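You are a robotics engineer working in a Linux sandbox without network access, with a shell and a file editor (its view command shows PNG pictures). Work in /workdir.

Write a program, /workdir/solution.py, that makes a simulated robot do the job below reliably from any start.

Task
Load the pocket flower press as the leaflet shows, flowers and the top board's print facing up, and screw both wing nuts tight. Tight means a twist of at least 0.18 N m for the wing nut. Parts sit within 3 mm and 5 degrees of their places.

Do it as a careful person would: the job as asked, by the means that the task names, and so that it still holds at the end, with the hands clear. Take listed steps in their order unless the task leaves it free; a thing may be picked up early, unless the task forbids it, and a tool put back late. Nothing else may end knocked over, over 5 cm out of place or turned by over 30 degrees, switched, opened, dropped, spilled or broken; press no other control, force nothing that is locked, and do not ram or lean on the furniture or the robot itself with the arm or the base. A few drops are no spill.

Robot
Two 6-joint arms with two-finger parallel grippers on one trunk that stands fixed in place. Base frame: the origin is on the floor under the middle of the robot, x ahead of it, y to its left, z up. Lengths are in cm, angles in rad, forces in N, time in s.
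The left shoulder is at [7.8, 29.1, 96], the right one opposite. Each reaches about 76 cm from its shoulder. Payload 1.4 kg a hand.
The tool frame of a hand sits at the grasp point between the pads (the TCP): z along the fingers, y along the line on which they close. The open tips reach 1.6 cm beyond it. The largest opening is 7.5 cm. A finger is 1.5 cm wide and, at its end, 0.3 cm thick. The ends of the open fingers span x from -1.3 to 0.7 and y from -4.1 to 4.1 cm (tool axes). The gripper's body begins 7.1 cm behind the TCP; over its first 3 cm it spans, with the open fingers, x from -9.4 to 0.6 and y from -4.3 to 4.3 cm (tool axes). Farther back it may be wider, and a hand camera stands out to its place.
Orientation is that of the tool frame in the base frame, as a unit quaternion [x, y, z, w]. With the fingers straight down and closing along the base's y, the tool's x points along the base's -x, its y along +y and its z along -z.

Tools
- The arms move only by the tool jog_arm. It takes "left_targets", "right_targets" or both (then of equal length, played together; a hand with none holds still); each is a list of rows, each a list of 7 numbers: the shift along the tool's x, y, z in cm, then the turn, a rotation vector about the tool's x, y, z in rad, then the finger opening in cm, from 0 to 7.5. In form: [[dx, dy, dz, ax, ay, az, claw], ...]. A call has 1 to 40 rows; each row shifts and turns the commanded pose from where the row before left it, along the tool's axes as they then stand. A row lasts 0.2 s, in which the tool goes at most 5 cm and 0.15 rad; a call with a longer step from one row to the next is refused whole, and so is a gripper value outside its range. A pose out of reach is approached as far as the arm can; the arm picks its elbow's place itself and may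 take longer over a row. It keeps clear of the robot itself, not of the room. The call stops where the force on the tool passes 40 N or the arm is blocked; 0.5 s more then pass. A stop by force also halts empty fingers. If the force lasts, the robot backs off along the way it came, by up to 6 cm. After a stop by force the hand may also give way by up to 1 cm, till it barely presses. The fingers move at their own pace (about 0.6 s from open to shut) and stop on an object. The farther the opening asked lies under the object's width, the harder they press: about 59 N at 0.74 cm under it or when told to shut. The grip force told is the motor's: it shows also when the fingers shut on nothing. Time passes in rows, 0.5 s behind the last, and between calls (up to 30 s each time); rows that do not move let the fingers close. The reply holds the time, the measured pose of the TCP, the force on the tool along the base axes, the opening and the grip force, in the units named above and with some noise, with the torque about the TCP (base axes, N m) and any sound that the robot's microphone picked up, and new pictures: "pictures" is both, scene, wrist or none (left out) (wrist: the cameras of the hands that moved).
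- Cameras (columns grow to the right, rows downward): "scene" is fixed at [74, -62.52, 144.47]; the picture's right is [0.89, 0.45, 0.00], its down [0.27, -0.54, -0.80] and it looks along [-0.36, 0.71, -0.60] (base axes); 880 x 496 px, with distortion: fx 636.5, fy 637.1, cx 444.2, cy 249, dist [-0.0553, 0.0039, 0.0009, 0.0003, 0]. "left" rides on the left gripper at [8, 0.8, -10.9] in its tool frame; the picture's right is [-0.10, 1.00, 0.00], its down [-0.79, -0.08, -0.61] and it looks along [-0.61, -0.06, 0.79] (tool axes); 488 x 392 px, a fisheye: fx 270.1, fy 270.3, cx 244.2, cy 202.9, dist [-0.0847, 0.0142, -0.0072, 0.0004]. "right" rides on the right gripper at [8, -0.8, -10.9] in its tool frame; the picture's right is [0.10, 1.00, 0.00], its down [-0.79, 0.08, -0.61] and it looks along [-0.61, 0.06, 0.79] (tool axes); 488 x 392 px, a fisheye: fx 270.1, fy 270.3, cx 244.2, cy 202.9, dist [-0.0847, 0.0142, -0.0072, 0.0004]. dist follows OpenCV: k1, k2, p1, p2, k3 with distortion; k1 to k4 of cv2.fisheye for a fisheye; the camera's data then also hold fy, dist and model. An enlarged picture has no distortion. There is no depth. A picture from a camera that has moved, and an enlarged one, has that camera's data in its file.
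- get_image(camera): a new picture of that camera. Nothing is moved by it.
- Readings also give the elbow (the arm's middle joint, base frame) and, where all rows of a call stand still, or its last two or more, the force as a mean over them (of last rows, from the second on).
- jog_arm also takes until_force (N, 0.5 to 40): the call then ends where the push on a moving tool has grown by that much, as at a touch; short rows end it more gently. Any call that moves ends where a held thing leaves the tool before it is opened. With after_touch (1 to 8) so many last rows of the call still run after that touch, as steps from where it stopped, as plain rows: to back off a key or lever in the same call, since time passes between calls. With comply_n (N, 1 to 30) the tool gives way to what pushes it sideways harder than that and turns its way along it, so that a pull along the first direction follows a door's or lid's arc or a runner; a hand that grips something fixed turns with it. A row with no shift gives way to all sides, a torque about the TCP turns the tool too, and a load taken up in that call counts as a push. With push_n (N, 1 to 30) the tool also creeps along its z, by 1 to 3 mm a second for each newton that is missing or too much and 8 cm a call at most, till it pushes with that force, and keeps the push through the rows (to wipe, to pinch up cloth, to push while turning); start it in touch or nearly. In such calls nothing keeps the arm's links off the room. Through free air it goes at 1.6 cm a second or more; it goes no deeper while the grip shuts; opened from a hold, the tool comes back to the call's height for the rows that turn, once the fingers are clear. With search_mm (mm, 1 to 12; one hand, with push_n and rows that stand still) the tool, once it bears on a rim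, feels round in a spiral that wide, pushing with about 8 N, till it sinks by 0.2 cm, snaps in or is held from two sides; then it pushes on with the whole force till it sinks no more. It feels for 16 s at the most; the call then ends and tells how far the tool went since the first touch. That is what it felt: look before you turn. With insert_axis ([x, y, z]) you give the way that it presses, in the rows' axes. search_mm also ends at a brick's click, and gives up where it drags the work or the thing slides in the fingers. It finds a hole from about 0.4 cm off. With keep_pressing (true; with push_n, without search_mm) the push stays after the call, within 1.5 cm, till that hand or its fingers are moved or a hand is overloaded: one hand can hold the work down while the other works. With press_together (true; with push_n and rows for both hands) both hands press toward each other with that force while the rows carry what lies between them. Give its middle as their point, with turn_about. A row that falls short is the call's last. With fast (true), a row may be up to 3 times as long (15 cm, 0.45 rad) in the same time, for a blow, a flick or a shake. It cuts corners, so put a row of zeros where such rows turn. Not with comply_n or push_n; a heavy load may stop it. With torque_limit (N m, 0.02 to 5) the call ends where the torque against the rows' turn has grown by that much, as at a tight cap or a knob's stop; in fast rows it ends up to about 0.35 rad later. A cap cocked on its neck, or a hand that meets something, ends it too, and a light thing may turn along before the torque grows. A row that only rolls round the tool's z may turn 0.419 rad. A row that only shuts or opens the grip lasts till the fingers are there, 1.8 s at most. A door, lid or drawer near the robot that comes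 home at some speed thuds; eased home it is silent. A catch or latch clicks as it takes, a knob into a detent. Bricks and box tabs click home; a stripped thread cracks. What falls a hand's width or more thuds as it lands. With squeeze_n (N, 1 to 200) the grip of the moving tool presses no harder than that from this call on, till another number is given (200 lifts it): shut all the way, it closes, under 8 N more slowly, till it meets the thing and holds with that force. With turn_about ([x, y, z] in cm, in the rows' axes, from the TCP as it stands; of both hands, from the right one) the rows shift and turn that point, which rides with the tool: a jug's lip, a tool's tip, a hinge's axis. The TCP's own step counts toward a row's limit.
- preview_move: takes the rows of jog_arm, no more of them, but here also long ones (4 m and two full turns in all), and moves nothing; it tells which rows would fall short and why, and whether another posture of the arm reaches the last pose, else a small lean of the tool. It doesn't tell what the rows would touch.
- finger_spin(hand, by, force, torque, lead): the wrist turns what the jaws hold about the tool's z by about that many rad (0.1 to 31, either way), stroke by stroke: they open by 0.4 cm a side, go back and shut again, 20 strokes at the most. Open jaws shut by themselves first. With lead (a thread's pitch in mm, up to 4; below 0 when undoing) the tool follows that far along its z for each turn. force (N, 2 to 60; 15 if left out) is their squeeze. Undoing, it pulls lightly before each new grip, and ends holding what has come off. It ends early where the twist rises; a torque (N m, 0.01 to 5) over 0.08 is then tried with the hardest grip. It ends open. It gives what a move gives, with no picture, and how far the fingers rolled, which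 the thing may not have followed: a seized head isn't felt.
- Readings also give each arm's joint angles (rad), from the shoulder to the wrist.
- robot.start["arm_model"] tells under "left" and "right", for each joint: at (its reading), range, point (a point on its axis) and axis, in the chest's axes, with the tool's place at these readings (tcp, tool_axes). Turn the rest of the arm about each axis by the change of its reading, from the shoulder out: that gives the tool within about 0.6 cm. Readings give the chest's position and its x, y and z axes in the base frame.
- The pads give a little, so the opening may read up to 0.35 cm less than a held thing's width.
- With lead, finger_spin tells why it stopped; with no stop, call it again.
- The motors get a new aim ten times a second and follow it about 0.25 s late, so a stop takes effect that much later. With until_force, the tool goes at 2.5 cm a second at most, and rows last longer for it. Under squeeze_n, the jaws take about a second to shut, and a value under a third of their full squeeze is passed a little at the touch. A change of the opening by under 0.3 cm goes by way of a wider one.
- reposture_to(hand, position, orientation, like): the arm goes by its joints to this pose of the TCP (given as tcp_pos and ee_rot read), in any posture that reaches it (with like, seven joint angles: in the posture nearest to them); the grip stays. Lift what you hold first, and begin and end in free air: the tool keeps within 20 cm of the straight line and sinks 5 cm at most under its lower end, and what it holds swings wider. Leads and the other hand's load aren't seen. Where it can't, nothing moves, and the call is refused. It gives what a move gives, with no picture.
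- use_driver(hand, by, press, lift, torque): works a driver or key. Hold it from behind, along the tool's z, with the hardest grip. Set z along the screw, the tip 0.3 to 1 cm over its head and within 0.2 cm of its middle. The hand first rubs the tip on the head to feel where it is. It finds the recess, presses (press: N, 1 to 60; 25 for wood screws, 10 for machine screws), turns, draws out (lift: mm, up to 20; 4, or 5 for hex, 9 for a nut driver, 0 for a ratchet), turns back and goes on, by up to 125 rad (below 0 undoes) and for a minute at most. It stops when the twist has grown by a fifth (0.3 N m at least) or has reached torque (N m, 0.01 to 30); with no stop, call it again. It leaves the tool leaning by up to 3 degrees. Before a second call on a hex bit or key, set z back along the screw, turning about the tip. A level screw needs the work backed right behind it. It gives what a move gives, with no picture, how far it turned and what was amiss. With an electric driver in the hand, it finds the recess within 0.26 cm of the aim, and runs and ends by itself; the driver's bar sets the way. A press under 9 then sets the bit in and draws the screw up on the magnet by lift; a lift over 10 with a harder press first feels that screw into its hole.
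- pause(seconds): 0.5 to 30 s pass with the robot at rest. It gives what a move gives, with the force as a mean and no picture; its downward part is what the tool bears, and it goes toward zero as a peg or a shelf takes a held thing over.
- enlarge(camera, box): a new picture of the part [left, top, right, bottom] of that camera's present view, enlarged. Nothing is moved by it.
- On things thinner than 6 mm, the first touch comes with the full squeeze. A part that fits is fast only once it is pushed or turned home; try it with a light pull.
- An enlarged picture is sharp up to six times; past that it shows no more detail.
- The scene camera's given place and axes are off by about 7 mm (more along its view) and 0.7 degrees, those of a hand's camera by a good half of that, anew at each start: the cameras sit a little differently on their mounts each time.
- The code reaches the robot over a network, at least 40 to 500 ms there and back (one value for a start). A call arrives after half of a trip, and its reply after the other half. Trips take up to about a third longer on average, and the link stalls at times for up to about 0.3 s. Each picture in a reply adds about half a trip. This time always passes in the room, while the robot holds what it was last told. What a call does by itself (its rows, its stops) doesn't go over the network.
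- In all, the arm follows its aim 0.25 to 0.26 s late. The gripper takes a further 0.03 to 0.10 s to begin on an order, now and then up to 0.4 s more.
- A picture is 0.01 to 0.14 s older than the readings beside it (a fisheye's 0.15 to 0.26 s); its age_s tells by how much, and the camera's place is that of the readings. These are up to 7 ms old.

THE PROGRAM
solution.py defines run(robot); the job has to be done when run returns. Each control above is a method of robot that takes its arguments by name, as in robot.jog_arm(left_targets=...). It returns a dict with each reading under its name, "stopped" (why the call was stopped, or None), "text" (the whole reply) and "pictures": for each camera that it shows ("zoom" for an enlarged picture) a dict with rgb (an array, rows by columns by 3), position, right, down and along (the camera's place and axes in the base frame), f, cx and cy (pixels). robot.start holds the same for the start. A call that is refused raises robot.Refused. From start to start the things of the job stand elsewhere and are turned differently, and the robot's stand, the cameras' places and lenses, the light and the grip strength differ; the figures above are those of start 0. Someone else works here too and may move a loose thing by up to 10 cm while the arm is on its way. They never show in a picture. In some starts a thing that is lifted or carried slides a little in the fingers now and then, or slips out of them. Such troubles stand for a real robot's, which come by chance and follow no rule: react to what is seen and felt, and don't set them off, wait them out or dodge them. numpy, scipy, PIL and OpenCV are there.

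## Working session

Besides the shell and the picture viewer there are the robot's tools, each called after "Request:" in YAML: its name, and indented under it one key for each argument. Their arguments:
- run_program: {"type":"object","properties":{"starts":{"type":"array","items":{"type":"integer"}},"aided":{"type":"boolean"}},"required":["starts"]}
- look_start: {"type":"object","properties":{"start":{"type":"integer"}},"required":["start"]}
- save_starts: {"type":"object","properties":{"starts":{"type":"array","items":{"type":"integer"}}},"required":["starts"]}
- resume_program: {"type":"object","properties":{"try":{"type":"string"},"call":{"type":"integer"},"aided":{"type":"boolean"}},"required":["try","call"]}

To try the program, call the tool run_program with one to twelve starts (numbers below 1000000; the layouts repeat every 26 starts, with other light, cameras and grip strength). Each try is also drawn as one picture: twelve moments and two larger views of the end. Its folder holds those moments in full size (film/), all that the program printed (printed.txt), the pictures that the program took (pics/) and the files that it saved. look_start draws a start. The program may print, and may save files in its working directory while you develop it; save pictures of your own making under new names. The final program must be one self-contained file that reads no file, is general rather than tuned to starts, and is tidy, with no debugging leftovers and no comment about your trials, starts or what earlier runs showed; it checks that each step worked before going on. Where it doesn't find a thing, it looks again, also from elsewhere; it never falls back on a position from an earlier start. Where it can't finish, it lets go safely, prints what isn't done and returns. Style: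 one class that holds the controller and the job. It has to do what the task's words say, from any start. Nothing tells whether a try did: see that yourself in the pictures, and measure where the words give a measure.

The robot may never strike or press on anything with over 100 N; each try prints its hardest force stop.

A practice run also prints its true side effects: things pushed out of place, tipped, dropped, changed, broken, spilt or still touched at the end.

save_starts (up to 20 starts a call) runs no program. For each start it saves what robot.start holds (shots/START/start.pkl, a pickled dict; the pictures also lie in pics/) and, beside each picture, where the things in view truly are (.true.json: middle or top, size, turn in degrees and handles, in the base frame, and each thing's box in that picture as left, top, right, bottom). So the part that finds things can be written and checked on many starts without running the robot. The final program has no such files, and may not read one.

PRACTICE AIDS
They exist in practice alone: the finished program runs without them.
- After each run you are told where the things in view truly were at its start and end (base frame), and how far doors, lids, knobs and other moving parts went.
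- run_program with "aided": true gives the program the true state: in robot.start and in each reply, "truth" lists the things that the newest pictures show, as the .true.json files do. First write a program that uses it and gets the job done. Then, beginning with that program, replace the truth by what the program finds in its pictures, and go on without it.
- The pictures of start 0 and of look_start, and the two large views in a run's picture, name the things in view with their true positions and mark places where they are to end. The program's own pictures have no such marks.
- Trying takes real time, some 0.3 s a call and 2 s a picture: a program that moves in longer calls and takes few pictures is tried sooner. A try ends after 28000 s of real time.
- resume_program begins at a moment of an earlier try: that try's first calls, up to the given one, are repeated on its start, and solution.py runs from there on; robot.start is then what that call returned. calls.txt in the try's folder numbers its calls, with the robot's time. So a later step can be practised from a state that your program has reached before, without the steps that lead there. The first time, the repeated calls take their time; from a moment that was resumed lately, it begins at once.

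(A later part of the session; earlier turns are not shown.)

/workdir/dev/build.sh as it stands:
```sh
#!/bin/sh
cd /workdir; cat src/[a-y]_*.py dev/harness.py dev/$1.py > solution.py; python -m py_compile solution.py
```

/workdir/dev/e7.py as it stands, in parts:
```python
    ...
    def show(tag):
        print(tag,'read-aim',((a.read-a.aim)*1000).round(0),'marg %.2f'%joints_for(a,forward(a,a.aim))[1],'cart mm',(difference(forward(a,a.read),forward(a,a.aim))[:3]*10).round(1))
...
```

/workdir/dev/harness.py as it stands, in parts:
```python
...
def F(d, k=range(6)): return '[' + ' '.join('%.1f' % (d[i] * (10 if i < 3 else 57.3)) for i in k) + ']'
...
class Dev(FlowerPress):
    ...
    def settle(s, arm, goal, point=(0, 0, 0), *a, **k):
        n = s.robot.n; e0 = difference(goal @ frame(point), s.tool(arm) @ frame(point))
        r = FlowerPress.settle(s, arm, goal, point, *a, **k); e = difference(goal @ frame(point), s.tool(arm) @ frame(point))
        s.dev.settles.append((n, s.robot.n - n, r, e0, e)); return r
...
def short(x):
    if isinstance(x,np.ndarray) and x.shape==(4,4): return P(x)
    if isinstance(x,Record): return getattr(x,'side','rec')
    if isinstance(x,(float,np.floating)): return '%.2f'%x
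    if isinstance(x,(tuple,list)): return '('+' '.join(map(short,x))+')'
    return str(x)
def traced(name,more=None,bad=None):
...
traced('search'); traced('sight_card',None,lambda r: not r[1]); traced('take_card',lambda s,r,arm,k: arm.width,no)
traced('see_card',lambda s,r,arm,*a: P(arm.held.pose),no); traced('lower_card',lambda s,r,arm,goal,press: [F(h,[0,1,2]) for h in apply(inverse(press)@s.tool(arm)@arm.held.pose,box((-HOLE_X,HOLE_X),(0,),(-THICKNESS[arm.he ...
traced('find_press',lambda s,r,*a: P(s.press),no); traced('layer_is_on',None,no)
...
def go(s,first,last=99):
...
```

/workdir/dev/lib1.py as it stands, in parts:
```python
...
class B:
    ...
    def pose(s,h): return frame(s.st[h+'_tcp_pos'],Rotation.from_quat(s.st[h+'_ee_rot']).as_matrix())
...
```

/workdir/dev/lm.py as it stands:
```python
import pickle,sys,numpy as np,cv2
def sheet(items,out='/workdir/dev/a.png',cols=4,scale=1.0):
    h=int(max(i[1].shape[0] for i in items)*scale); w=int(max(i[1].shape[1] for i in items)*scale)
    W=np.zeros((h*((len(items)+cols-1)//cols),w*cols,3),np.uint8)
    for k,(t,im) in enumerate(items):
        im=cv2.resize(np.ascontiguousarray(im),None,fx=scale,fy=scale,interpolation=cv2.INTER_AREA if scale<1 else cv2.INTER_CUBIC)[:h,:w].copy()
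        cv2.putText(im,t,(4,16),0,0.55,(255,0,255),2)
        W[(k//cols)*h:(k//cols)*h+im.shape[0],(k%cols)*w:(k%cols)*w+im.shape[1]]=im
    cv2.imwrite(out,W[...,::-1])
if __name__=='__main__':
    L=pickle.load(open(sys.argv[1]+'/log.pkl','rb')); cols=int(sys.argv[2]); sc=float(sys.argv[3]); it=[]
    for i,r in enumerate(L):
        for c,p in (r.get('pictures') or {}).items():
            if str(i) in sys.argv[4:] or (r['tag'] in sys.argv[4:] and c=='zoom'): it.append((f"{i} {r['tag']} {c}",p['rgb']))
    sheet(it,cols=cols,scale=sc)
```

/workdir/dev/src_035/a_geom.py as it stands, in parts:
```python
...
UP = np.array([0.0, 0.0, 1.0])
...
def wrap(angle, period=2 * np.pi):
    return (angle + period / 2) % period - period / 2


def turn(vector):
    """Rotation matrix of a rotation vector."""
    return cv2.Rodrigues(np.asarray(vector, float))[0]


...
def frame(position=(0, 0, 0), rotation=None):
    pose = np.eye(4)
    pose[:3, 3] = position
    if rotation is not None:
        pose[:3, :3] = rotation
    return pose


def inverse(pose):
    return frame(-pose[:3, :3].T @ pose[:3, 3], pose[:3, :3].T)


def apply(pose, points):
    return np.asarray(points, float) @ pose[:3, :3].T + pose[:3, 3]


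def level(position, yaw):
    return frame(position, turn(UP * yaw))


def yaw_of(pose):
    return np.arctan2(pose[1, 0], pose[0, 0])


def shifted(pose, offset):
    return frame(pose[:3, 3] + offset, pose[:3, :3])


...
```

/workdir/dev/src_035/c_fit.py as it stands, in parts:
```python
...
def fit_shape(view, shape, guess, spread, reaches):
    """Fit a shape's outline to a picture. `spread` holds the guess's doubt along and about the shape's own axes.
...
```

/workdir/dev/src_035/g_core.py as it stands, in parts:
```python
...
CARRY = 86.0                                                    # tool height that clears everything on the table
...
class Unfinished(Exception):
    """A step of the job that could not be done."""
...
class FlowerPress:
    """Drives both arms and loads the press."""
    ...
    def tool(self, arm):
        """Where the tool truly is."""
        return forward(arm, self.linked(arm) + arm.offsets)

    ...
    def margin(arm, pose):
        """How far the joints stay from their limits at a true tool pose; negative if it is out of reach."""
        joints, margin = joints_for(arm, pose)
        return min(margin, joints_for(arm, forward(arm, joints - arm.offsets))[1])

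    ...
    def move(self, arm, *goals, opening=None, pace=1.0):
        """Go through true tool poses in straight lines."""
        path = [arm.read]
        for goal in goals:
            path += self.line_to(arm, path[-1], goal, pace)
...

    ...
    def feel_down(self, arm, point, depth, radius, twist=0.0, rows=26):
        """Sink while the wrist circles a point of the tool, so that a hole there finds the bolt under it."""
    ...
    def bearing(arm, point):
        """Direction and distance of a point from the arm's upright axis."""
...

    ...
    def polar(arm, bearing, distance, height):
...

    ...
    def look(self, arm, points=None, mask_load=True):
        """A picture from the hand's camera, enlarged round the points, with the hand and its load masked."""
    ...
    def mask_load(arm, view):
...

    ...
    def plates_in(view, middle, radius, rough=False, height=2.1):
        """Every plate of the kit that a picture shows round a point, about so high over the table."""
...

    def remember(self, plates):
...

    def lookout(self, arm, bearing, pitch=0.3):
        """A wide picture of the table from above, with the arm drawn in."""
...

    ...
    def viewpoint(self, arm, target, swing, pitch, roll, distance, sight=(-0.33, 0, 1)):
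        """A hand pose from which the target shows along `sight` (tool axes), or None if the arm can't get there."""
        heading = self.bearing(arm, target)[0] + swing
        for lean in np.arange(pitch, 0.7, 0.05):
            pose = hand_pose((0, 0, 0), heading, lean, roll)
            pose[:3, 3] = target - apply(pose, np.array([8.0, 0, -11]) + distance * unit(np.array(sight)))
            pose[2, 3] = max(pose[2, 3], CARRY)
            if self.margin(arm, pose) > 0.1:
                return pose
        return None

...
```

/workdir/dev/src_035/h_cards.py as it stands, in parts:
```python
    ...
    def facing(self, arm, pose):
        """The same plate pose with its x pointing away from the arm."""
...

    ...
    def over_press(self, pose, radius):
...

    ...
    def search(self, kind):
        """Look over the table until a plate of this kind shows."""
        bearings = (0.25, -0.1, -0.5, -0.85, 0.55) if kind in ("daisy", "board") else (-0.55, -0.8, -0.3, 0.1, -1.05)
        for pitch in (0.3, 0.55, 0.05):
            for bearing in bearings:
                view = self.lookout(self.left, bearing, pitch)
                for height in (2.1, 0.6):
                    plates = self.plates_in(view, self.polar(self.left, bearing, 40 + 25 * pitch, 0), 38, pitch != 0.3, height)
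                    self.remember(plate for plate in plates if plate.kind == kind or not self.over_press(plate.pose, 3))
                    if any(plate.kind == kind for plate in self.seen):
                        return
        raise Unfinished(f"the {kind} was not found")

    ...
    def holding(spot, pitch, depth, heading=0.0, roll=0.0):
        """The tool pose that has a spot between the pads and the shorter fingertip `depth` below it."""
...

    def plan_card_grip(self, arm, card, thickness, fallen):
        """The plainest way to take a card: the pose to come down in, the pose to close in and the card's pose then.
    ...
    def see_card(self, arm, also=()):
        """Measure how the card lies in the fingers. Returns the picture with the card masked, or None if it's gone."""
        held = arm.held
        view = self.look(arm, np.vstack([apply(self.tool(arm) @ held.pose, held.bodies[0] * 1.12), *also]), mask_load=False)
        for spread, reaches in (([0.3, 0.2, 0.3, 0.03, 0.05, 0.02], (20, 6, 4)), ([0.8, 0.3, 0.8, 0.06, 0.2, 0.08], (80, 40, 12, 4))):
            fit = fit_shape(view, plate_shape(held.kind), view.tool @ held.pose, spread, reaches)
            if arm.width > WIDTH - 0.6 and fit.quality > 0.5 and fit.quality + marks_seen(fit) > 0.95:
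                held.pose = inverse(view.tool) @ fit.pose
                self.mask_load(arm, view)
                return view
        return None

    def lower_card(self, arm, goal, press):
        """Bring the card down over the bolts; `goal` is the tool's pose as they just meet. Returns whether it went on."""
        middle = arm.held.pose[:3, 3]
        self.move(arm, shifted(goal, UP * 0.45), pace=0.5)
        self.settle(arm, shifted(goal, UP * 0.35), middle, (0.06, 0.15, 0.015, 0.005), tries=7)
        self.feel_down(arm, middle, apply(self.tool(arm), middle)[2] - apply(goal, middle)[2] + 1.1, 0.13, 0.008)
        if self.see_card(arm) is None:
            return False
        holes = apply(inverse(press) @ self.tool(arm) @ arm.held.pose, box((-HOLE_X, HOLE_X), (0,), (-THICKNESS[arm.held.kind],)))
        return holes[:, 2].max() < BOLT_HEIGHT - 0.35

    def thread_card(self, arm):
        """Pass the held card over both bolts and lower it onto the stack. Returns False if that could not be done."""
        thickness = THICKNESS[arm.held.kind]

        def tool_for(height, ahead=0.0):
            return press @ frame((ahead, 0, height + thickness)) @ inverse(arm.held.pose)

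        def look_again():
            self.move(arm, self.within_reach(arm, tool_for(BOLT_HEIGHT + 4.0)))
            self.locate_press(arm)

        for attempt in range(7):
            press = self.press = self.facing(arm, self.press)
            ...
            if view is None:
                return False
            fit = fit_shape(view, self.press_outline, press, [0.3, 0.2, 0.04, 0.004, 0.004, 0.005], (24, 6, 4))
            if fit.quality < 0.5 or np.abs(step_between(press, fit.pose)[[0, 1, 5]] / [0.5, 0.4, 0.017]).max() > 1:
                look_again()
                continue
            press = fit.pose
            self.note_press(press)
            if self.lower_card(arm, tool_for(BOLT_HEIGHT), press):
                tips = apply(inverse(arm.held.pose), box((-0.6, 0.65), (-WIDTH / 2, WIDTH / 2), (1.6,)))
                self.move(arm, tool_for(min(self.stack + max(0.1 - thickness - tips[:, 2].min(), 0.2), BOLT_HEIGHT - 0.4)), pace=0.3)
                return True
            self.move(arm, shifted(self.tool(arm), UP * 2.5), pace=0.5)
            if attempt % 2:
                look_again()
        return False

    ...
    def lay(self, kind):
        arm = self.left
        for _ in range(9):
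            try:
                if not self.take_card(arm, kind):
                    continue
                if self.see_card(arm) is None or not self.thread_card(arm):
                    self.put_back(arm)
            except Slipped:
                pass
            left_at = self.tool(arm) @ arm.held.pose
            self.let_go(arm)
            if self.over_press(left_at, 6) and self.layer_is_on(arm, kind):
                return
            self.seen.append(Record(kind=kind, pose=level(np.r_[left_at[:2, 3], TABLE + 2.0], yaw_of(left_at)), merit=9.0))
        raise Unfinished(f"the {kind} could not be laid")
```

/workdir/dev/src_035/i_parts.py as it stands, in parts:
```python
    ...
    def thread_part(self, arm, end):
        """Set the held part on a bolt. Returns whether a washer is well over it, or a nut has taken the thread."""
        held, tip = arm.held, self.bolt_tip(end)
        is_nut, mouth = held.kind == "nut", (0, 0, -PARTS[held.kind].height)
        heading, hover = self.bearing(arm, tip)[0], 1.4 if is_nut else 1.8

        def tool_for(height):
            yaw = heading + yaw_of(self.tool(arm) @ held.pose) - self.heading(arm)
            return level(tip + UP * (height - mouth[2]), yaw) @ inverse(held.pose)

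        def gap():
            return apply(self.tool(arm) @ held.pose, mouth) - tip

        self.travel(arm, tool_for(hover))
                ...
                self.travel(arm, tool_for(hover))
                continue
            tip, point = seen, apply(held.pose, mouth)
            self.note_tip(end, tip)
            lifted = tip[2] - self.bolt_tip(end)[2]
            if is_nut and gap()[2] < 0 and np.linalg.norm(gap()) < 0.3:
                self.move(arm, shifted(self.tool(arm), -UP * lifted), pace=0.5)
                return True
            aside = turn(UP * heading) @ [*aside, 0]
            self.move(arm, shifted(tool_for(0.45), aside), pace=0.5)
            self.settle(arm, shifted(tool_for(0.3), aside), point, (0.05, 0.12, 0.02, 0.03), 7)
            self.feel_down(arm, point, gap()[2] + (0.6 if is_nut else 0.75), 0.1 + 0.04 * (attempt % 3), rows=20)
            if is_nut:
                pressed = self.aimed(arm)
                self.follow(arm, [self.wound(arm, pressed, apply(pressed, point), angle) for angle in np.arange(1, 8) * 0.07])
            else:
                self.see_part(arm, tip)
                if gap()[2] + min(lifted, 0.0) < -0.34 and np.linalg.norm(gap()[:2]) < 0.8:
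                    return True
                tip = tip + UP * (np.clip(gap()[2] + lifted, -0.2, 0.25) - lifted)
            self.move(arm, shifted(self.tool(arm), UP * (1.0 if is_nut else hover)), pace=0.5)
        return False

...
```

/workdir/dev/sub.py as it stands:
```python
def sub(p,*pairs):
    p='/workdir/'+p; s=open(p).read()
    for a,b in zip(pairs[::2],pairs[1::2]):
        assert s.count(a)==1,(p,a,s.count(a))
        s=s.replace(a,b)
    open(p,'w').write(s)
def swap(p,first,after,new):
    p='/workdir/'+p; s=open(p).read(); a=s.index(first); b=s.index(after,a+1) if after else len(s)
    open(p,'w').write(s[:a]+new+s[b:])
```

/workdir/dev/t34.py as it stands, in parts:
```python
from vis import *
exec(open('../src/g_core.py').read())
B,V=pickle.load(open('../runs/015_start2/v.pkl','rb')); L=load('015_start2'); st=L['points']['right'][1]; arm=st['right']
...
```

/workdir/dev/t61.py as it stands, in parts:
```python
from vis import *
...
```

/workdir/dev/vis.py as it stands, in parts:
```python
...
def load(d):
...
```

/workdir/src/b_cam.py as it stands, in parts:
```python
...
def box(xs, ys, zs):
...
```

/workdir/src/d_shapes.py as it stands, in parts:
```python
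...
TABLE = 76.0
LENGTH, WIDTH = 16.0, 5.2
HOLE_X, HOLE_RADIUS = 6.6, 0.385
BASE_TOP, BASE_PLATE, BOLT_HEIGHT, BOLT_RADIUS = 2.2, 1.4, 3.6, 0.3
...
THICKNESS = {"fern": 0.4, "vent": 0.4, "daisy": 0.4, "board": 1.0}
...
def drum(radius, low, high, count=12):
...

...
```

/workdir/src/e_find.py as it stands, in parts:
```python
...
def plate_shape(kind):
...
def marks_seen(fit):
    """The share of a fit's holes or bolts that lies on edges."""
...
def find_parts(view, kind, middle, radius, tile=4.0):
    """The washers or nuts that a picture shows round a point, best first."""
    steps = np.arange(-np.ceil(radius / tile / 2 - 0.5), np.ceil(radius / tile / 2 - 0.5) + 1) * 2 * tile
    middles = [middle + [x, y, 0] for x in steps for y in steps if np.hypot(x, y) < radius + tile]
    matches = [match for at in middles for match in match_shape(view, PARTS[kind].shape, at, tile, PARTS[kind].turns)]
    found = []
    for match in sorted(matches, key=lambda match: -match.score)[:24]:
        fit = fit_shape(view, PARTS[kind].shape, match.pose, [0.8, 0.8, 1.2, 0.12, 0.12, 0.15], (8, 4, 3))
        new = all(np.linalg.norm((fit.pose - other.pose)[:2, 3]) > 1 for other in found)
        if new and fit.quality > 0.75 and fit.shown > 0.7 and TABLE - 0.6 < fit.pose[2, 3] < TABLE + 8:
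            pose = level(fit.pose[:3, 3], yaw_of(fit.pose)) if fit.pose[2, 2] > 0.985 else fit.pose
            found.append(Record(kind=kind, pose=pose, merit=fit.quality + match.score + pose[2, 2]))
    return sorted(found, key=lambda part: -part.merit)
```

```bash
cd /workdir/dev && cat > ed1.py <<'E'
from sub import *
swap('src/h_cards.py','        for spread, reaches in (([0.3, 0.2, 0.3, 0.03, 0.05, 0.02]','    def lower_card','''        guess, shape, spread = view.tool @ held.pose, plate_shape(held.kind), [0.3, 0.2, 0.3, 0.03, 0.05, 0.02]
        fit = fit_shape(view, shape, guess, spread, (20, 6, 4))
        if fit.quality < 0.73:
            slid = max((fit_shape(view, shape, guess @ frame((x, 0, 0)), [0.8, 0.3, 0.8, 0.06, 0.2, 0.08], (80, 40, 12, 4))
                        for x in (0, -2, 2)), key=lambda fit: fit.quality)
            slid = fit_shape(view, shape, slid.pose, spread, (20, 6, 4))
            fit = slid if slid.quality > fit.quality + 0.03 else fit
        if arm.width < WIDTH - 0.6 or fit.quality < 0.5 or fit.quality + marks_seen(fit) < 0.95:
            return None
        held.pose = inverse(view.tool) @ fit.pose
        self.mask_load(arm, view)
        return view

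''')
swap('src/h_cards.py','        for pitch in (0.3, 0.55, 0.05):','        raise Unfinished(f"the {kind} was not found")','''        for pitch, bearing in itertools.product((0.3, 0.55, 0.05), bearings):
            wide = self.lookout(arm, bearing, pitch)
            middle, far = (self.polar(arm, bearing, distance, TABLE + 2) for distance in (40 + 25 * pitch, 66))
            for enlarged, height in ((False, 2.1), (True, 2.1), (False, 0.6)):
                if enlarged:
                    plates = self.plates_in(self.look(arm, far + drum(15.0, 0, 0)), far, 24)
                else:
                    plates = self.plates_in(wide, middle, 38, pitch != 0.3, height)
                self.remember(plate for plate in plates if plate.kind == kind or not self.over_press(plate.pose, 3))
                if any(plate.kind == kind for plate in self.seen):
                    return
''')
sub('src/h_cards.py','''        bearings = (0.25, -0.1,''','''        arm = self.left
        bearings = (0.25, -0.1,''')
E
python ed1.py; cd ..; python dev/t61.py 2>&1 | head -3; grep -n "bare_tip\|see_part\|thread_part" runs/035_start85/log.txt | head -40; grep -n "lower_card" runs/035_start{85,96,98,99}/log.txt | cut -c1-170
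```

```text
Traceback (most recent call last):
  File "/workdir/dev/t61.py", line 2, in <module>
    L=load(sys.argv[1]); lo,hi=map(int,sys.argv[2:4]); S={s[0]:s for s in L['settles']}
66:210 see_part<209 right -> rec q 0.86 [-0.5 -0.9 19.5]
67:210 bare_tip<210 rec 1 -> [49.67 -0.49 81.8 ] q 0.76 0.90 [0.4 -4.8 19.5]
68:217 see_part<216 right -> rec q 0.85 [-0.3 -0.1 -9.0]
69:217 thread_part<208 right 1 -> True q 0.76 0.90 0.85 
77:238 see_part<237 right -> rec q 0.87 [-0.1 -1.3 18.0]
78:238 bare_tip<238 rec -1 -> [41.01  9.13 81.8 ] q 0.73 0.89 [-0.2 -1.3 18.0]
79:243 see_part<242 right -> rec q 0.79 [3.6 -0.4 0.2]
80:245 see_part<244 right -> rec q 0.89 [4.5 -0.6 13.4]
81:245 bare_tip<245 rec -1 -> [41.01  9.14 81.83] q 0.72 0.88 [4.5 -0.6 13.4]
82:251 see_part<250 right -> rec q 0.78 [4.2 -0.8 -0.3]
83:253 see_part<252 right -> rec q 0.88 [5.3 -1.1 14.2]
84:253 bare_tip<253 rec -1 -> [41.05  9.15 81.8 ] q 0.73 0.88 [5.0 -0.9 14.1]
85:262 see_part<261 right -> rec q 0.80 [2.5 -0.6 -0.3]
86:264 see_part<263 right -> rec q 0.88 [4.8 -0.8 14.8]
87:264 bare_tip<264 rec -1 -> [41.05  9.25 81.77] q 0.72 0.87 [4.1 -1.3 14.8]
88:270 see_part<269 right -> rec q 0.80 [3.4 0.5 0.0]
89:272 see_part<271 right -> rec q 0.87 [3.9 0.4 13.9]
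90:272 bare_tip<272 rec -1 -> [41.12  9.18 81.77] q 0.73 0.86 [3.9 1.4 13.9]
91:276 see_part<275 right -> rec q 0.78 [5.1 -0.7 -0.2]
92:278 see_part<277 right -> rec q 0.84 [3.0 -0.7 10.0]
93:278 bare_tip<278 rec -1 -> [41.11  9.28 81.76] q 0.69 0.91 [2.4 -1.5 9.9]
94:288 see_part<287 right -> rec q 0.76 [4.0 -1.0 0.5]
95:290 see_part<289 right -> rec q 0.88 [5.4 -1.2 13.3]
96:290 bare_tip<290 rec -1 -> [41.    9.25 81.81] q 0.71 0.88 [6.2 -1.8 13.3]
97:299 see_part<298 right -> rec q 0.85 [-0.9 -0.8 -7.2]
98:299 thread_part<236 right -1 -> True q 0.71 0.88 0.85 
106:316 see_part<315 right -> rec q 0.81 [0.5 -1.1 15.9]
108:326 see_part<325 right -> rec q 0.79 [-0.6 -2.7 0.4]
110:327 thread_part<314 right 1 -> True q 0.79 0.87 0.89 
173:466 see_part<465 right -> rec q 0.83 [-1.6 -1.1 11.3]
175:477 see_part<476 right -> rec q 0.79 [-2.5 -1.2 0.6]
177:478 thread_part<464 right -1 -> True q 0.79 0.83 0.85 
runs/035_start85/log.txt:12:58 lower_card<55 left -> False q 0.67 ['[10.5 1.1 -1.1]', '[10.5 1.8 -1.3]']
runs/035_start85/log.txt:16:72 lower_card<64 left -> True q 0.58 ['[-0.6 -1.0 -13.7]', '[-0.6 -0.8 -13.5]']
runs/035_start85/log.txt:25:93 lower_card<86 left -> False q 0.85 ['[3.2 0.7 -0.7]', '[3.2 0.1 -2.3]']
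runs/035_start85/log.txt:28:102 lower_card<96 left -> True q 0.75 ['[-1.1 -0.5 -13.7]', '[-1.2 -0.9 -16.2]']
runs/035_start85/log.txt:38:146 lower_card<138 left -> True q 0.78 ['[-1.4 0.4 -13.0]', '[-1.5 -0.1 -14.7]']
runs/035_start85/log.txt:47:166 lower_card<160 left -> True q 0.75 ['[-1.3 -0.5 -13.8]', '[-1.3 -0.8 -13.8]']
runs/035_start85/log.txt:56:188 lower_card<180 left -> True q 0.67 ['[-1.7 0.5 -13.6]', '[-1.7 -0.1 -15.6]']
runs/035_start96/log.txt:12:69 lower_card<59 left -> True q 0.72 ['[0.2 0.2 -13.4]', '[0.2 -0.4 -14.4]']
runs/035_start96/log.txt:21:88 lower_card<82 left -> False q 0.78 ['[1.0 -1.4 -1.2]', '[1.0 -2.2 -1.8]']
runs/035_start96/log.txt:24:97 lower_card<91 left -> True q 0.69 ['[-0.8 -0.2 -13.3]', '[-0.8 -0.4 -14.6]']
runs/035_start96/log.txt:34:116 lower_card<112 left -> True q 0.77 ['[-0.8 0.0 -14.6]', '[-0.9 0.1 -10.9]']
runs/035_start96/log.txt:43:136 lower_card<129 left -> True q 0.78 ['[-0.8 0.3 -13.1]', '[-0.8 -0.7 -14.8]']
runs/035_start96/log.txt:52:157 lower_card<149 left -> False q 0.75 ['[1.6 -0.2 0.2]', '[1.6 0.8 -0.9]']
runs/035_start96/log.txt:55:166 lower_card<160 left -> False q 0.76 ['[1.9 0.5 0.3]', '[1.9 0.7 -1.6]']
runs/035_start96/log.txt:59:176 lower_card<172 left -> True q 0.66 ['[-0.7 0.6 -12.4]', '[-0.8 1.0 -13.9]']
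runs/035_start98/log.txt:12:61 lower_card<57 left -> False q 0.47 0.82 ['[35.1 0.5 -9.1]', '[34.4 -1.0 3.7]']
runs/035_start98/log.txt:16:73 lower_card<67 left -> True q 0.71 ['[-1.2 0.4 -11.8]', '[-1.2 0.5 -12.4]']
runs/035_start98/log.txt:25:93 lower_card<86 left -> True q 0.74 ['[-1.1 -0.1 -13.0]', '[-1.1 -0.6 -14.0]']
runs/035_start98/log.txt:35:114 lower_card<108 left -> True q 0.78 ['[-1.2 0.5 -13.0]', '[-1.2 0.5 -14.6]']
runs/035_start98/log.txt:44:133 lower_card<127 left -> True q 0.72 ['[-1.6 0.3 -12.4]', '[-1.7 1.0 -15.4]']
runs/035_start98/log.txt:53:152 lower_card<146 left -> True q 0.65 ['[-0.7 -0.8 -14.5]', '[-0.7 -1.5 -15.8]']
runs/035_start99/log.txt:12:63 lower_card<59 left -> True q 0.79 ['[-0.2 -0.3 -14.2]', '[-0.3 -0.5 -10.3]']
runs/035_start99/log.txt:21:85 lower_card<76 left -> True q 0.75 ['[-1.0 0.6 -12.1]', '[-1.0 0.3 -13.9]']
runs/035_start99/log.txt:31:126 lower_card<120 left -> True q 0.78 ['[-0.7 0.3 -13.3]', '[-0.7 -0.6 -13.4]']
runs/035_start99/log.txt:40:143 lower_card<139 left -> True q 0.75 ['[-0.8 0.1 -15.3]', '[-0.9 -0.6 -10.7]']
runs/035_start99/log.txt:49:166 lower_card<156 left -> True q 0.73 ['[-1.8 1.3 -15.0]', '[-1.8 0.8 -15.1]']
```

```bash
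cd /workdir/dev && cat > ed2.py <<'E'
from sub import *
sub('src/i_parts.py',
'''        heading, hover = self.bearing(arm, tip)[0], 1.4 if is_nut else 1.8
''','''        heading, hover, drift = self.bearing(arm, tip)[0], 1.4 if is_nut else 1.8, np.zeros(3)
''',
'''            aside = turn(UP * heading) @ [*aside, 0]
''','''            aside = turn(UP * heading) @ [*aside, 0] - attempt % 2 * np.clip(0.6 * drift, -0.25, 0.25)
''',
'''                tip = tip + UP * (np.clip(gap()[2] + lifted, -0.2, 0.25) - lifted)
''','''                drift = (gap() - aside) * [1, 1, 0]
                tip = tip + UP * (np.clip(gap()[2] + lifted, -0.2, 0.25) - lifted)
''')
swap('src/h_cards.py','    def lower_card','    def thread_card','''    def lower_card(self, arm, goal, press):
        """Bring the card down on the bolts; `goal` is the tool's pose as they just meet.

        Returns where the mouths of its holes then are in the press's axes, or None if the card doesn't show.
        """
        middle = arm.held.pose[:3, 3]
        self.move(arm, shifted(goal, UP * 0.45), pace=0.5)
        self.settle(arm, shifted(goal, UP * 0.35), middle, (0.06, 0.15, 0.015, 0.005), tries=7)
        self.feel_down(arm, middle, apply(self.tool(arm), middle)[2] - apply(goal, middle)[2] + 1.1, 0.13, 0.008)
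        if self.see_card(arm) is None:
            return None
        return apply(inverse(press) @ self.tool(arm) @ arm.held.pose, box((-HOLE_X, HOLE_X), (0,), (-THICKNESS[arm.held.kind],)))

''')
sub('src/h_cards.py',
'''        thickness = THICKNESS[arm.held.kind]

        def tool_for(height, ahead=0.0):''','''        thickness, drift = THICKNESS[arm.held.kind], 0.0

        def tool_for(height, ahead=0.0):''',
'''            if self.lower_card(arm, tool_for(BOLT_HEIGHT), press):
''','''            holes = self.lower_card(arm, tool_for(BOLT_HEIGHT, -np.clip(0.5 * drift, -0.2, 0.2)), press)
            if holes is not None and holes[:, 2].max() < BOLT_HEIGHT - 0.35:
''',
'''            self.move(arm, shifted(self.tool(arm), UP * 2.5), pace=0.5)
            if attempt % 2:''','''            drift = 0.0 if drift or holes is None else holes[:, 0].mean()
            self.move(arm, shifted(self.tool(arm), UP * 2.5), pace=0.5)
            if attempt % 2:''')
sub('dev/harness.py',"traced('lower_card',lambda s,r,arm,goal,press: [F(h,[0,1,2]) for h in apply(inverse(press)@s.tool(arm)@arm.held.pose,box((-HOLE_X,HOLE_X),(0,),(-THICKNESS[arm.held.kind],)))-[[-HOLE_X,0,BOLT_HEIGHT],[HOLE_X,0,BOLT_HEIGHT]]])",
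"traced('lower_card',lambda s,r,arm,goal,press: r is not None and [F(h,[0,1,2]) for h in r-[[-HOLE_X,0,BOLT_HEIGHT],[HOLE_X,0,BOLT_HEIGHT]]])",
"    if isinstance(x,Record): return getattr(x,'side','rec')","    if isinstance(x,np.ndarray) and x.ndim==2: return 'arr'\n    if isinstance(x,Record): return getattr(x,'side','rec')")
sub('src/e_find.py','fit.pose[2, 2] > 0.985','fit.pose[2, 2] > 0.97')
E
python ed2.py; cat > e22.py <<'E'
def run(robot):
    s=Dev(robot,'035_start105','s1'); go(s,1,2)
E
cd ..; sh dev/build.sh e22; grep CP runs/035_start105/log.txt; cat runs/035_start1001/printed.txt | head -30; cat runs/035_start1014/printed.txt | head -30
```

```text
0 CP s0 t0 wall0
39 CP s1 t91 wall161
drop washer (48.86 -21.68 81.75 | -0.8 1.2 -3.0) ['[ 46.2 -17.4  78. ] t0 y-49.0', '[ 49.8 -21.6  78. ] t0 y-48.0']
  found [('washer', [48.9, -21.8, 77.7]), ('washer', [45.2, -17.6, 77.8]), ('nut', [48.5, -14.6, 77.0]), ('nut', [52.4, -18.8, 76.8])]
  retaken True
  threaded True
drop nut (48.48 -14.28 80.97 | 1.3 -0.2 131.5) ['[ 49.4 -14.6  77.7] t0 y-49.0', '[ 53.1 -18.8  77.7] t0 y-48.0']
  found [('washer', [45.2, -17.7, 77.9]), ('nut', [48.5, -14.7, 77.0]), ('nut', [52.4, -18.9, 77.0])]
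drop washer (45.09 -13.45 82.69 | -1.1 0.6 1.4) ['[ 45.8 -13.5  76.7] t30 y-50.0', '[36.7  9.1 78.4] t0 y-16.0']
  found [('washer', [45.5, -13.1, 74.1]), ('nut', [52.5, -18.9, 76.9]), ('nut', [48.6, -14.7, 76.9])]
  retaken False
drop nut (47.43 -11.12 82.25 | 1.3 -0.1 131.7) ['[ 48.  -10.9  77.1] t22 y-49.0', '[ 53.1 -18.9  77.7] t0 y-48.0']
  found [('washer', [45.2, -13.4, 74.8]), ('nut', [52.4, -19.0, 77.0])]
cpu 39 calls 145 clock 279
drop washer (45.75 -9.08 81.80 | -0.6 0.9 2.7) ['[ 45.3 -10.2  78.2] t17 y-31.0', '[ 50.3 -13.   78. ] t0 y-30.0']
  found [('washer', [50.7, -11.9, 77.8]), ('washer', [45.4, -9.5, 78.3]), ('nut', [52.8, -8.0, 77.0]), ('nut', [47.8, -5.3, 77.0])]
  retaken True
  threaded True
drop nut (47.94 -5.16 81.28 | 0.8 -0.1 151.6) ['[47.7 -6.3 77.7] t0 y-30.0', '[52.5 -9.2 77.7] t0 y-31.0']
  found [('washer', [45.6, -9.3, 77.8]), ('nut', [47.8, -5.3, 77.1]), ('nut', [52.8, -8.0, 77.0]), ('nut', [57.1, 5.0, 76.2])]
drop washer (46.79 -1.63 84.10 | -0.6 0.6 -0.7) ['[46.2 -2.5 76.7] t26 y-32.0', '[39.3 13.4 78.4] t0 y1.0']
  not found
drop nut (47.47 0.18 83.26 | 1.8 -0.6 152.4) ['[47.6 -0.7 76.9] t0 y-3.0', '[52.4 -9.2 77.7] t0 y-30.0']
  found [('nut', [52.8, -7.9, 77.1]), ('nut', [47.6, 0.4, 76.3])]
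cpu 88 calls 204 clock 397
```

Request:
resume_program:
  try: "035_start105"
  call: 39
  aided: true

```text
start 105: the program ran to its end; ended at 164 s after 29 calls; force stops 0; side effects: none; picture: runs/036_start105/film.png
truly, at the start (base frame, cm): pocket press base middle [40.7, 2.8, 78.9], turned -37.0 degrees; fern blotter middle [69.6, -7.4, 77.8], turned -51.0 degrees; vent card middle [49.8, 11.2, 77.8], turned -46.0 degrees; daisy blotter middle [35.1, 23.2, 77.8], turned -50.0 degrees; vent card middle [36.6, -11.2, 77.8], turned -38.0 degrees; top board middle [42.4, 30.8, 78.1], turned -38.0 degrees; thick washer middle [50.5, -23.6, 78.0], turned -24.0 degrees; thick washer middle [55.6, -25.9, 78.0], turned -24.0 degrees; wing nut middle [52.3, -19.6, 77.7], turned -24.0 degrees; wing nut middle [57.4, -21.9, 77.7], turned -24.0 degrees; paper cup middle [30.9, 42.3, 80.5], turned 135.0 degrees; petal card middle [44.2, 44.2, 76.1], turned 133.0 degrees; drying rest middle [42.4, 30.8, 76.8], turned -38.0 degrees; drying rest middle [35.1, 23.2, 76.8], turned -50.0 degrees; grass seed head middle [49.1, 52.6, 76.1], turned 135.0 degrees; flower stalk middle [32.6, 69.1, 76.8], turned 135.0 degrees
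truly, at the end (base frame, cm): pocket press base middle [42.5, 1.4, 78.9], turned -38.0 degrees; fern blotter middle [42.5, 1.3, 78.4], turned -38.0 degrees; vent card middle [49.6, 10.7, 77.8], turned -46.0 degrees; daisy blotter middle [35.1, 23.2, 77.8], turned -50.0 degrees; vent card middle [37.6, -11.0, 77.8], turned -47.0 degrees; top board middle [42.4, 30.8, 78.1], turned -38.0 degrees; thick washer middle [50.5, -23.6, 78.0], turned -24.0 degrees; thick washer middle [55.6, -25.9, 78.0], turned -24.0 degrees; wing nut middle [52.3, -19.6, 77.7], turned -24.0 degrees; wing nut middle [57.4, -21.9, 77.7], turned -24.0 degrees; paper cup middle [30.9, 42.3, 80.5], turned 135.0 degrees; drying rest middle [42.4, 30.8, 76.8], turned -38.0 degrees; petal card middle [44.2, 44.2, 76.1], turned 133.0 degrees; waxed sheet middle [26.9, 17.0, 76.0], turned 135.0 degrees; grass seed head middle [49.1, 52.6, 76.1], turned 135.0 degrees; rose petal middle [51.8, 48.7, 76.1], turned 135.0 degrees
DONE  cpu 11 calls 68 clock 164
```

```bash
cd /workdir; cat runs/036_start105/log.txt | cut -c1-200; grep -n "truly" -A0 runs/035_start105/*.txt | cut -c1-400 | head; cat dev/t62.py
```

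```text
39 CP s1 t91 wall97
42 search<39 fern -> None q 
44 sight_card<43 left fern -> ((71.98 -7.51 78.26 | 0.3 -0.1 -50.9) True) q 0.78 
50 take_card<39 left fern -> True q 0.78 5.17
51 see_card<50 left -> rec q 0.47 0.68 0.69 (-4.10 0.27 8.59 | -1.8 -58.0 176.2)
53 see_card<52 left -> rec q 0.56 0.61 0.60 (-4.09 0.29 8.62 | -2.1 -58.1 175.5)
56 find_press<54 left -> rec q 0.31 0.69 0.34 (42.71 2.49 78.20 | 0.0 -0.0 -36.3)
58 see_card<57 left -> rec q 0.71 0.72 0.73 (-4.30 0.18 7.74 | -2.3 -56.3 175.1)
62 see_card<61 left -> rec q 0.60 0.57 0.61 (-2.09 0.21 5.41 | -2.8 -58.1 173.7)
62 lower_card<58 left -> arr q 0.60 0.57 0.61 ['[-30.0 1.1 -12.5]', '[-30.1 3.0 -15.6]']
63 thread_card<51 left -> True q 0.60 0.57 0.61 
66 layer_is_on<65 left fern -> True q 0.69 0.78 0.69 
66 CP end t157 wall184
from vis import *
L=load(sys.argv[1]); lo,hi=map(int,sys.argv[2:4]); S={s[0]:s for s in L['settles']}
for r in L['log']:
    if not lo<=r['n']<=hi: continue
    T=r.get('truth') or []; b=[t for t in T if t['name']=='pocket press base']; w=[t for t in T if t['name']==sys.argv[4]]
    out=''
    if b and w:
        P=level([*b[0]['centre'][:2],78.2],wrap(np.radians(b[0]['yaw']),np.pi)); w=max(w,key=lambda t:t['centre'][2]); c=np.array(w['centre'])
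        out='%s t%s press %s'%((apply(inverse(P),c)-UP*3.8).round(2),w.get('tilt'),b[0]['centre'][:2])
    rows=r['call'][1].get('left_targets',[])
    print(r['n'],r['call'][0],len(rows),out,np.array(r.get('left_joint angles',[]))[[0,1,3,4,5,6]].round(3).tolist() if 'left_joint angles' in r else '',r.get('left_ft_force',''))
    if r['n'] in S: s=S[r['n']]; print('    settle',s[1],s[2],(s[3]*[10,10,10,57,57,57]).round(1),(s[4]*[10,10,10,57,57,57]).round(1))
```

View /workdir/runs/036_start105/film.png

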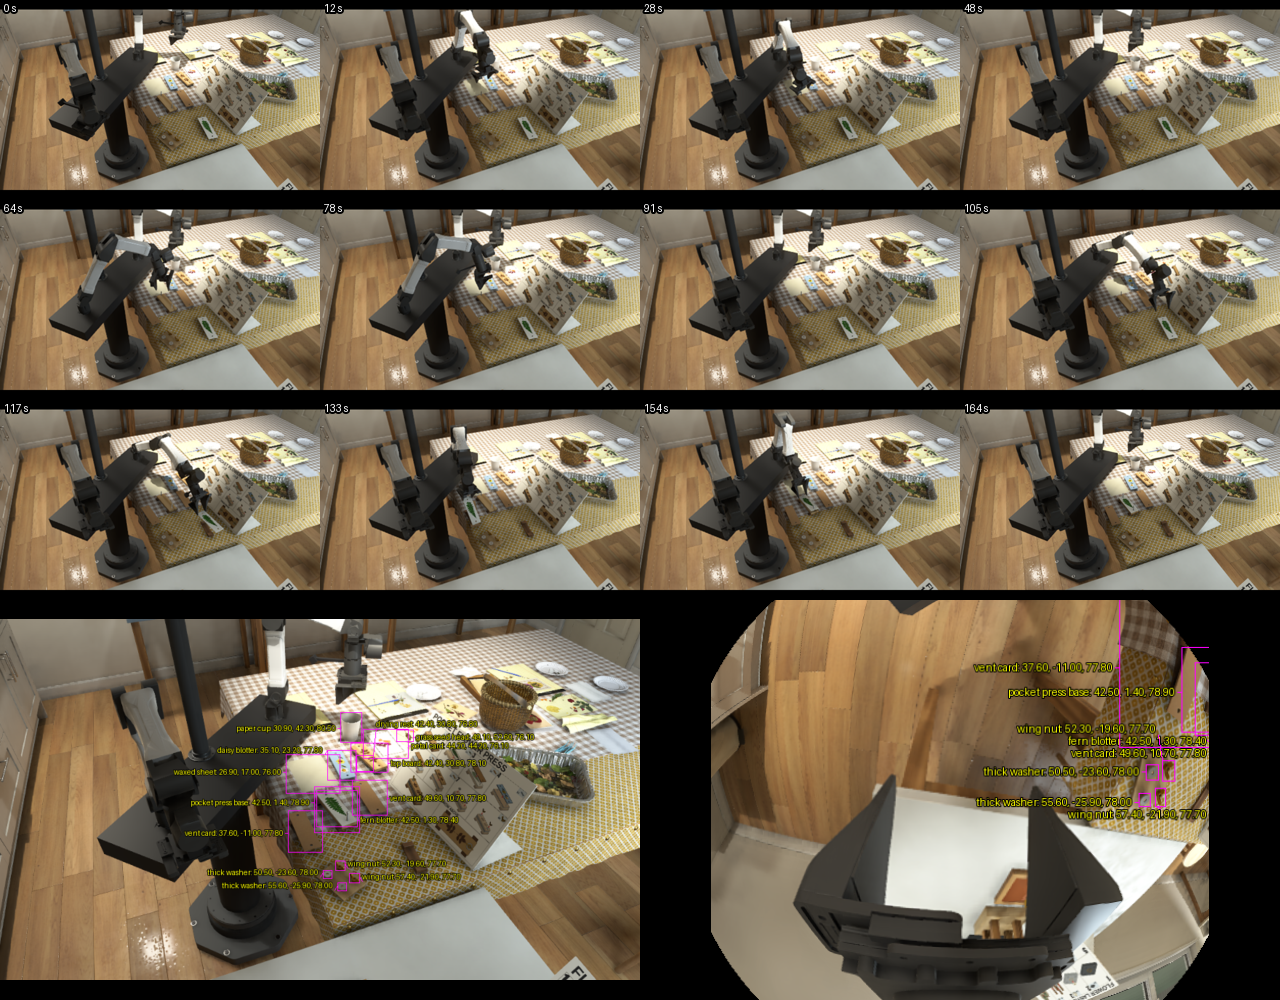

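```bash
cd /workdir/dev; cat > t67.py <<'E'
from vis import *
for run in sys.argv[1:]:
  L=load(run); last={}
  for r in L['log']:
    T=r.get('truth') or []
    for t in T:
        if t['name'] in('pocket press base','vent card','fern blotter'):
            key=(t['name'],t['centre'][1]>0 if t['name']=='vent card' else 0); v=(*t['centre'],t['yaw'],t.get('tilt'))
            if last.get(key)!=v: print(run,r['n'],key,v)
            last[key]=v
E
python t67.py 035_start105 036_start105 | head -40; python fits.py 036_start105 3 0.5 51 53 58 62
```

```text
035_start105 1 ('pocket press base', 0) (40.7, 2.8, 78.9, -37.0, 0)
035_start105 1 ('fern blotter', 0) (69.6, -7.4, 77.8, -51.0, 0)
035_start105 1 ('vent card', True) (49.8, 11.2, 77.8, -46.0, 0)
035_start105 1 ('vent card', False) (36.6, -11.2, 77.8, -38.0, 0)
036_start105 40 ('pocket press base', 0) (40.7, 2.8, 78.9, -37.0, 0)
036_start105 40 ('fern blotter', 0) (69.6, -7.4, 77.8, -51.0, 0)
036_start105 40 ('vent card', True) (49.8, 11.2, 77.8, -46.0, 0)
036_start105 40 ('vent card', False) (36.6, -11.2, 77.8, -38.0, 0)
036_start105 47 ('vent card', True) (49.9, 11.1, 77.8, -46.0, 0)
036_start105 48 ('fern blotter', 0) (69.6, -7.8, 77.8, -45.0, 0)
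036_start105 48 ('vent card', True) (49.6, 10.7, 78.0, -46.0, 10)
036_start105 49 ('fern blotter', 0) (70.6, -7.3, 77.8, -34.0, 0)
036_start105 50 ('fern blotter', 0) (70.3, -7.3, 82.9, -34.0, 1)
036_start105 50 ('vent card', True) (49.6, 10.7, 77.8, -46.0, 0)
036_start105 52 ('fern blotter', 0) (37.8, 2.3, 83.6, -39.0, 3)
036_start105 54 ('fern blotter', 0) (38.1, 1.8, 87.3, -40.0, 5)
036_start105 55 ('fern blotter', 0) (37.9, -12.1, 82.6, -36.0, 42)
036_start105 55 ('vent card', False) (38.4, -11.3, 79.6, -55.0, 24)
036_start105 57 ('fern blotter', 0) (39.1, 3.7, 83.7, -37.0, 4)
036_start105 57 ('vent card', False) (37.6, -11.0, 77.8, -47.0, 0)
036_start105 59 ('fern blotter', 0) (40.2, 3.1, 82.7, -37.0, 3)
036_start105 60 ('fern blotter', 0) (40.3, 3.1, 82.7, -37.0, 3)
036_start105 61 ('pocket press base', 0) (40.5, 3.0, 78.9, -37.0, 0)
036_start105 61 ('fern blotter', 0) (40.4, 3.0, 81.6, -37.0, 4)
036_start105 63 ('pocket press base', 0) (42.5, 1.4, 78.9, -38.0, 0)
036_start105 63 ('fern blotter', 0) (42.5, 1.3, 79.4, -38.0, 4)
036_start105 64 ('fern blotter', 0) (42.5, 1.3, 78.4, -38.0, 0)
```

View /workdir/dev/a.png

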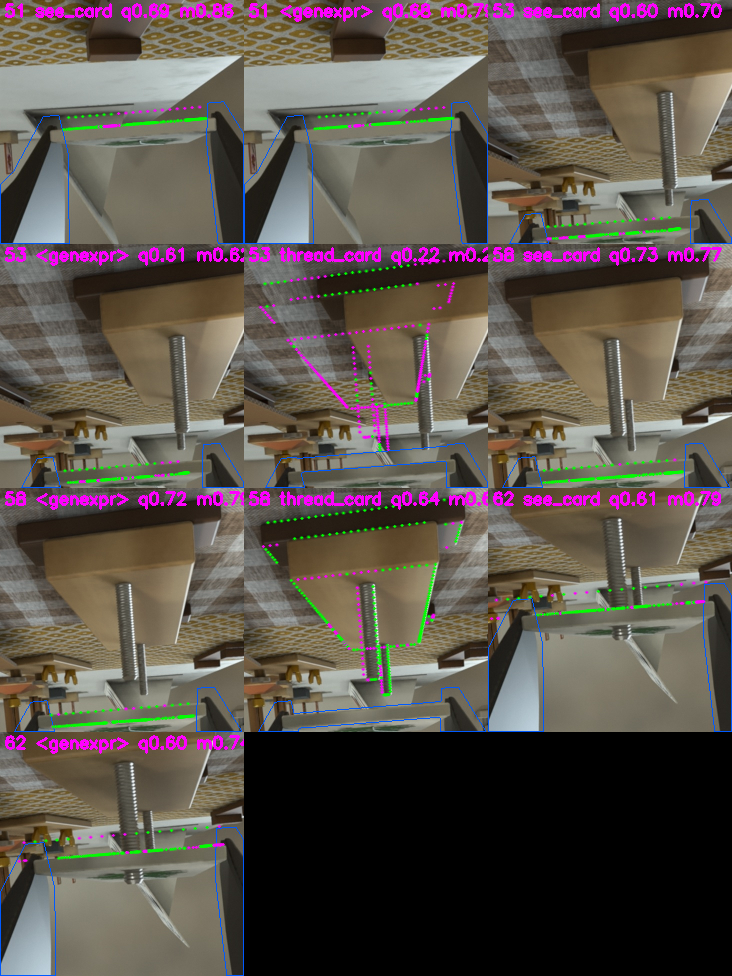

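```bash
cd /workdir/dev; cat vis.py | head -30; cat > t68.py <<'E'
from vis import *
import pickle
st=pickle.load(open('../runs/035_start105/log.pkl','rb'))['points']['s1'][1]
s=FlowerPress.__new__(FlowerPress); vars(s).update(st); arm=s.left
card=s.facing(arm,level((71.98,-7.51,78.26),np.radians(-50.9))); thickness=.4
bearing,distance=s.bearing(arm,card[:3,3]); across=wrap(bearing-yaw_of(card)); side=np.sign(across); press=s.facing(arm,s.press); depth=.65
print(np.degrees([bearing,across]),distance,np.degrees(arm.offsets))
for p in range(36,58,3):
  out=[]
  for roll,slant,back in itertools.product((0,.1,.19),(0,.26,.47),(5.5,6.3,7)):
    if back>7.3-2*slant: continue
    pitch=np.radians(p); spot,dip=np.array([-back,0,-.2]),depth+.45*WIDTH*np.sin(roll)
    first=card@s.holding(spot,pitch,dip,side*slant,side*roll)
    out.append((round(min(s.margin(arm,first),s.margin(arm,shifted(first,UP*2))+.04),2),roll,slant,back))
  print(p,sorted(out)[::-1][:4])
g=s.plan_card_grip(arm,card,.4,False); print(g.cost,g.slant,np.degrees(np.arcsin(-g.first[2,0])))
E
python t68.py; cd ..; grep -h "see_card" runs/03[345]_*/log.txt | grep -o "| [-0-9.]* [-0-9.]*" | awk '{print int(-$3/5)*5}' | sort -n | uniq -c; for r in runs/03[345]_*; do grep -m1 "see_card" $r/log.txt | grep -o "| [-0-9.]* [-0-9.]*" | awk -v r=$r '{if(-$3>40) print r,-$3}'; done
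```

```text
import glob,pickle,sys
for f in sorted(glob.glob('/workdir/src/[a-f]_*.py')): exec(compile(open(f).read(),f,'exec'))
from lm import sheet
np.set_printoptions(precision=2,suppress=True,linewidth=200)
def draw(view,shape,pose,img=None,col=(255,0,255),k=1):
    img=cv2.resize(view.rgb,None,fx=k,fy=k,interpolation=cv2.INTER_CUBIC) if img is None else img
    o=shape(apply(inverse(pose),view.pose[:3,3]))
    for u,v in (project(view,apply(pose,o[:,:3]))+0.5)*k-0.5:
        if abs(u)<5000 and abs(v)<5000: cv2.circle(img,(int(round(u*8)),int(round(v*8))),6,col,-1,cv2.LINE_AA,3)
    return img
def load(d):
    L=pickle.load(open(f'/workdir/runs/{d}/log.pkl','rb')); return L
def opened(view):
    v=Record(**vars(view))
    if v.rgb.ndim<3:
        v.rgb=cv2.imdecode(v.rgb,1); v.hidden=None if v.hidden is None else cv2.imdecode(v.hidden,0)
    v.image=v.rgb.astype(np.float32)+12; v.hidden=None if v.hidden is None else v.hidden.astype(np.float32); return v
def tcp(r,h): s=r['state']; return frame(s[h+'_tcp_pos'],Rotation.from_quat(s[h+'_ee_rot']).as_matrix())
def ortho(view,pose,x0,x1,y0,y1,res=0.01,plane='xy',off=0,grid=0.5):
    a,b=np.meshgrid(np.arange(x0,x1,res),np.arange(y1,y0,-res))
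    P={'xy':np.dstack([a,b,a*0+off]),'xz':np.dstack([a,a*0+off,b]),'yz':np.dstack([a*0+off,a,b])}[plane]
    im=sample(view.rgb,project(view,apply(pose,P))).copy()
    im=(255*(im/max(np.percentile(im,99),1)).clip(0,1)**0.8).astype(np.uint8)
    for g in np.arange(np.ceil(x0/grid)*grid,x1,grid):
        u=int(round((g-x0)/res)); im[::4,min(u,im.shape[1]-1)]=(0,255,255); cv2.putText(im,'%g'%round(g,2),(u+1,im.shape[0]-3),0,0.35,(255,255,255),1)
    for g in np.arange(np.ceil(y0/grid)*grid,y1,grid):
        v=int(round((y1-g)/res)); im[min(v,im.shape[0]-1),::4]=(0,255,255); cv2.putText(im,'%g'%round(g,2),(1,v-2),0,0.35,(255,255,255),1)
    return im
def png(path):
    import json
      2 -5
      1 0
    266 5
    127 10
     25 15
     12 20
     29 25
     20 30
     30 35
     28 40
      5 45
     13 50
runs/033_start27 52.8
runs/033_start43 42.1
runs/033_start45 45.7
runs/033_start49 51
runs/034_start63 45.8
runs/034_start64 50.7
runs/034_start68 44.2
runs/034_start71 41.6
runs/035_start102 41.7
runs/035_start98 44.9Traceback (most recent call last):
  File "/workdir/dev/t68.py", line 4, in <module>
    s=FlowerPress.__new__(FlowerPress); vars(s).update(st); arm=s.left
      ^^^^^^^^^^^
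NameError: name 'FlowerPress' is not defined
```

```bash
cd /workdir/dev; sed -i '2a exec("".join(open(f).read() for f in sorted(glob.glob("/workdir/src/[g-y]_*.py"))))' t68.py; python t68.py
```

```text
[-29.6  21.3] 75.90948557327997 [ 0.16  0.06 -0.37 -4.15  1.1   0.2 ]
36 [(np.float64(-0.7), 0.19, 0, 7), (np.float64(-0.81), 0.19, 0, 6.3), (np.float64(-0.82), 0.1, 0, 7), (np.float64(-0.87), 0.19, 0.26, 6.3)]
39 [(np.float64(-0.53), 0.19, 0, 7), (np.float64(-0.63), 0.19, 0, 6.3), (np.float64(-0.63), 0.1, 0, 7), (np.float64(-0.67), 0.19, 0.26, 6.3)]
42 [(np.float64(-0.36), 0.19, 0, 7), (np.float64(-0.46), 0.19, 0, 6.3), (np.float64(-0.46), 0.1, 0, 7), (np.float64(-0.48), 0.19, 0.26, 6.3)]
45 [(np.float64(-0.2), 0.19, 0, 7), (np.float64(-0.29), 0.1, 0, 7), (np.float64(-0.3), 0.19, 0.26, 6.3), (np.float64(-0.3), 0.19, 0, 6.3)]
48 [(np.float64(-0.05), 0.19, 0, 7), (np.float64(-0.13), 0.1, 0, 7), (np.float64(-0.13), 0, 0.47, 6.3), (np.float64(-0.14), 0.19, 0.26, 6.3)]
51 [(np.float64(0.08), 0.19, 0, 7), (np.float64(0.04), 0, 0.47, 6.3), (np.float64(0.02), 0.1, 0.26, 6.3), (np.float64(0.02), 0, 0.26, 6.3)]
54 [(np.float64(0.21), 0.19, 0, 7), (np.float64(0.19), 0, 0.47, 6.3), (np.float64(0.17), 0, 0.26, 6.3), (np.float64(0.16), 0.1, 0.26, 6.3)]
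57 [(np.float64(0.34), 0, 0.47, 6.3), (np.float64(0.32), 0.19, 0, 7), (np.float64(0.31), 0, 0.26, 6.3), (np.float64(0.3), 0.1, 0.26, 6.3)]
129.12480412541197 0.26 53.99999999999999
```

```bash
cd /workdir/dev && cat > ed3.py <<'E'
from sub import *
sub('src/h_cards.py',
'''            fit = slid if slid.quality > fit.quality + 0.03 else fit
''','''            if slid.quality > fit.quality + 0.03 * (1 + np.linalg.norm((slid.pose - fit.pose)[:3, 3])):
                fit = slid
''',
'''                self.move(arm, tool_for(min(self.stack + max(0.1 - thickness - tips[:, 2].min(), 0.2), BOLT_HEIGHT - 0.4)), pace=0.3)
''','''                seat = tool_for(min(self.stack + max(0.1 - thickness - tips[:, 2].min(), 0.2), BOLT_HEIGHT - 0.4))
                aside = (seat - self.tool(arm))[:3, 3] * [1, 1, 0]
                self.move(arm, shifted(seat, np.clip(aside, -0.4, 0.4) - aside), pace=0.3)
''')
sub('src/g_core.py','''            pose[2, 3] = max(pose[2, 3], CARRY)
''','''            hanging = pose[2, 3] - apply(pose @ arm.held.pose, np.vstack(arm.held.bodies))[:, 2].min() if arm.held else 0.0
            pose[2, 3] = max(pose[2, 3], CARRY, CARRY - 2 + hanging)
''')
E
python ed3.py; cat > e22.py <<'E'
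def run(robot):
    s=Dev(robot,'035_start105','s1'); go(s,1,2)
E
cd ..; sh dev/build.sh e22
```

```text
(no output)
```

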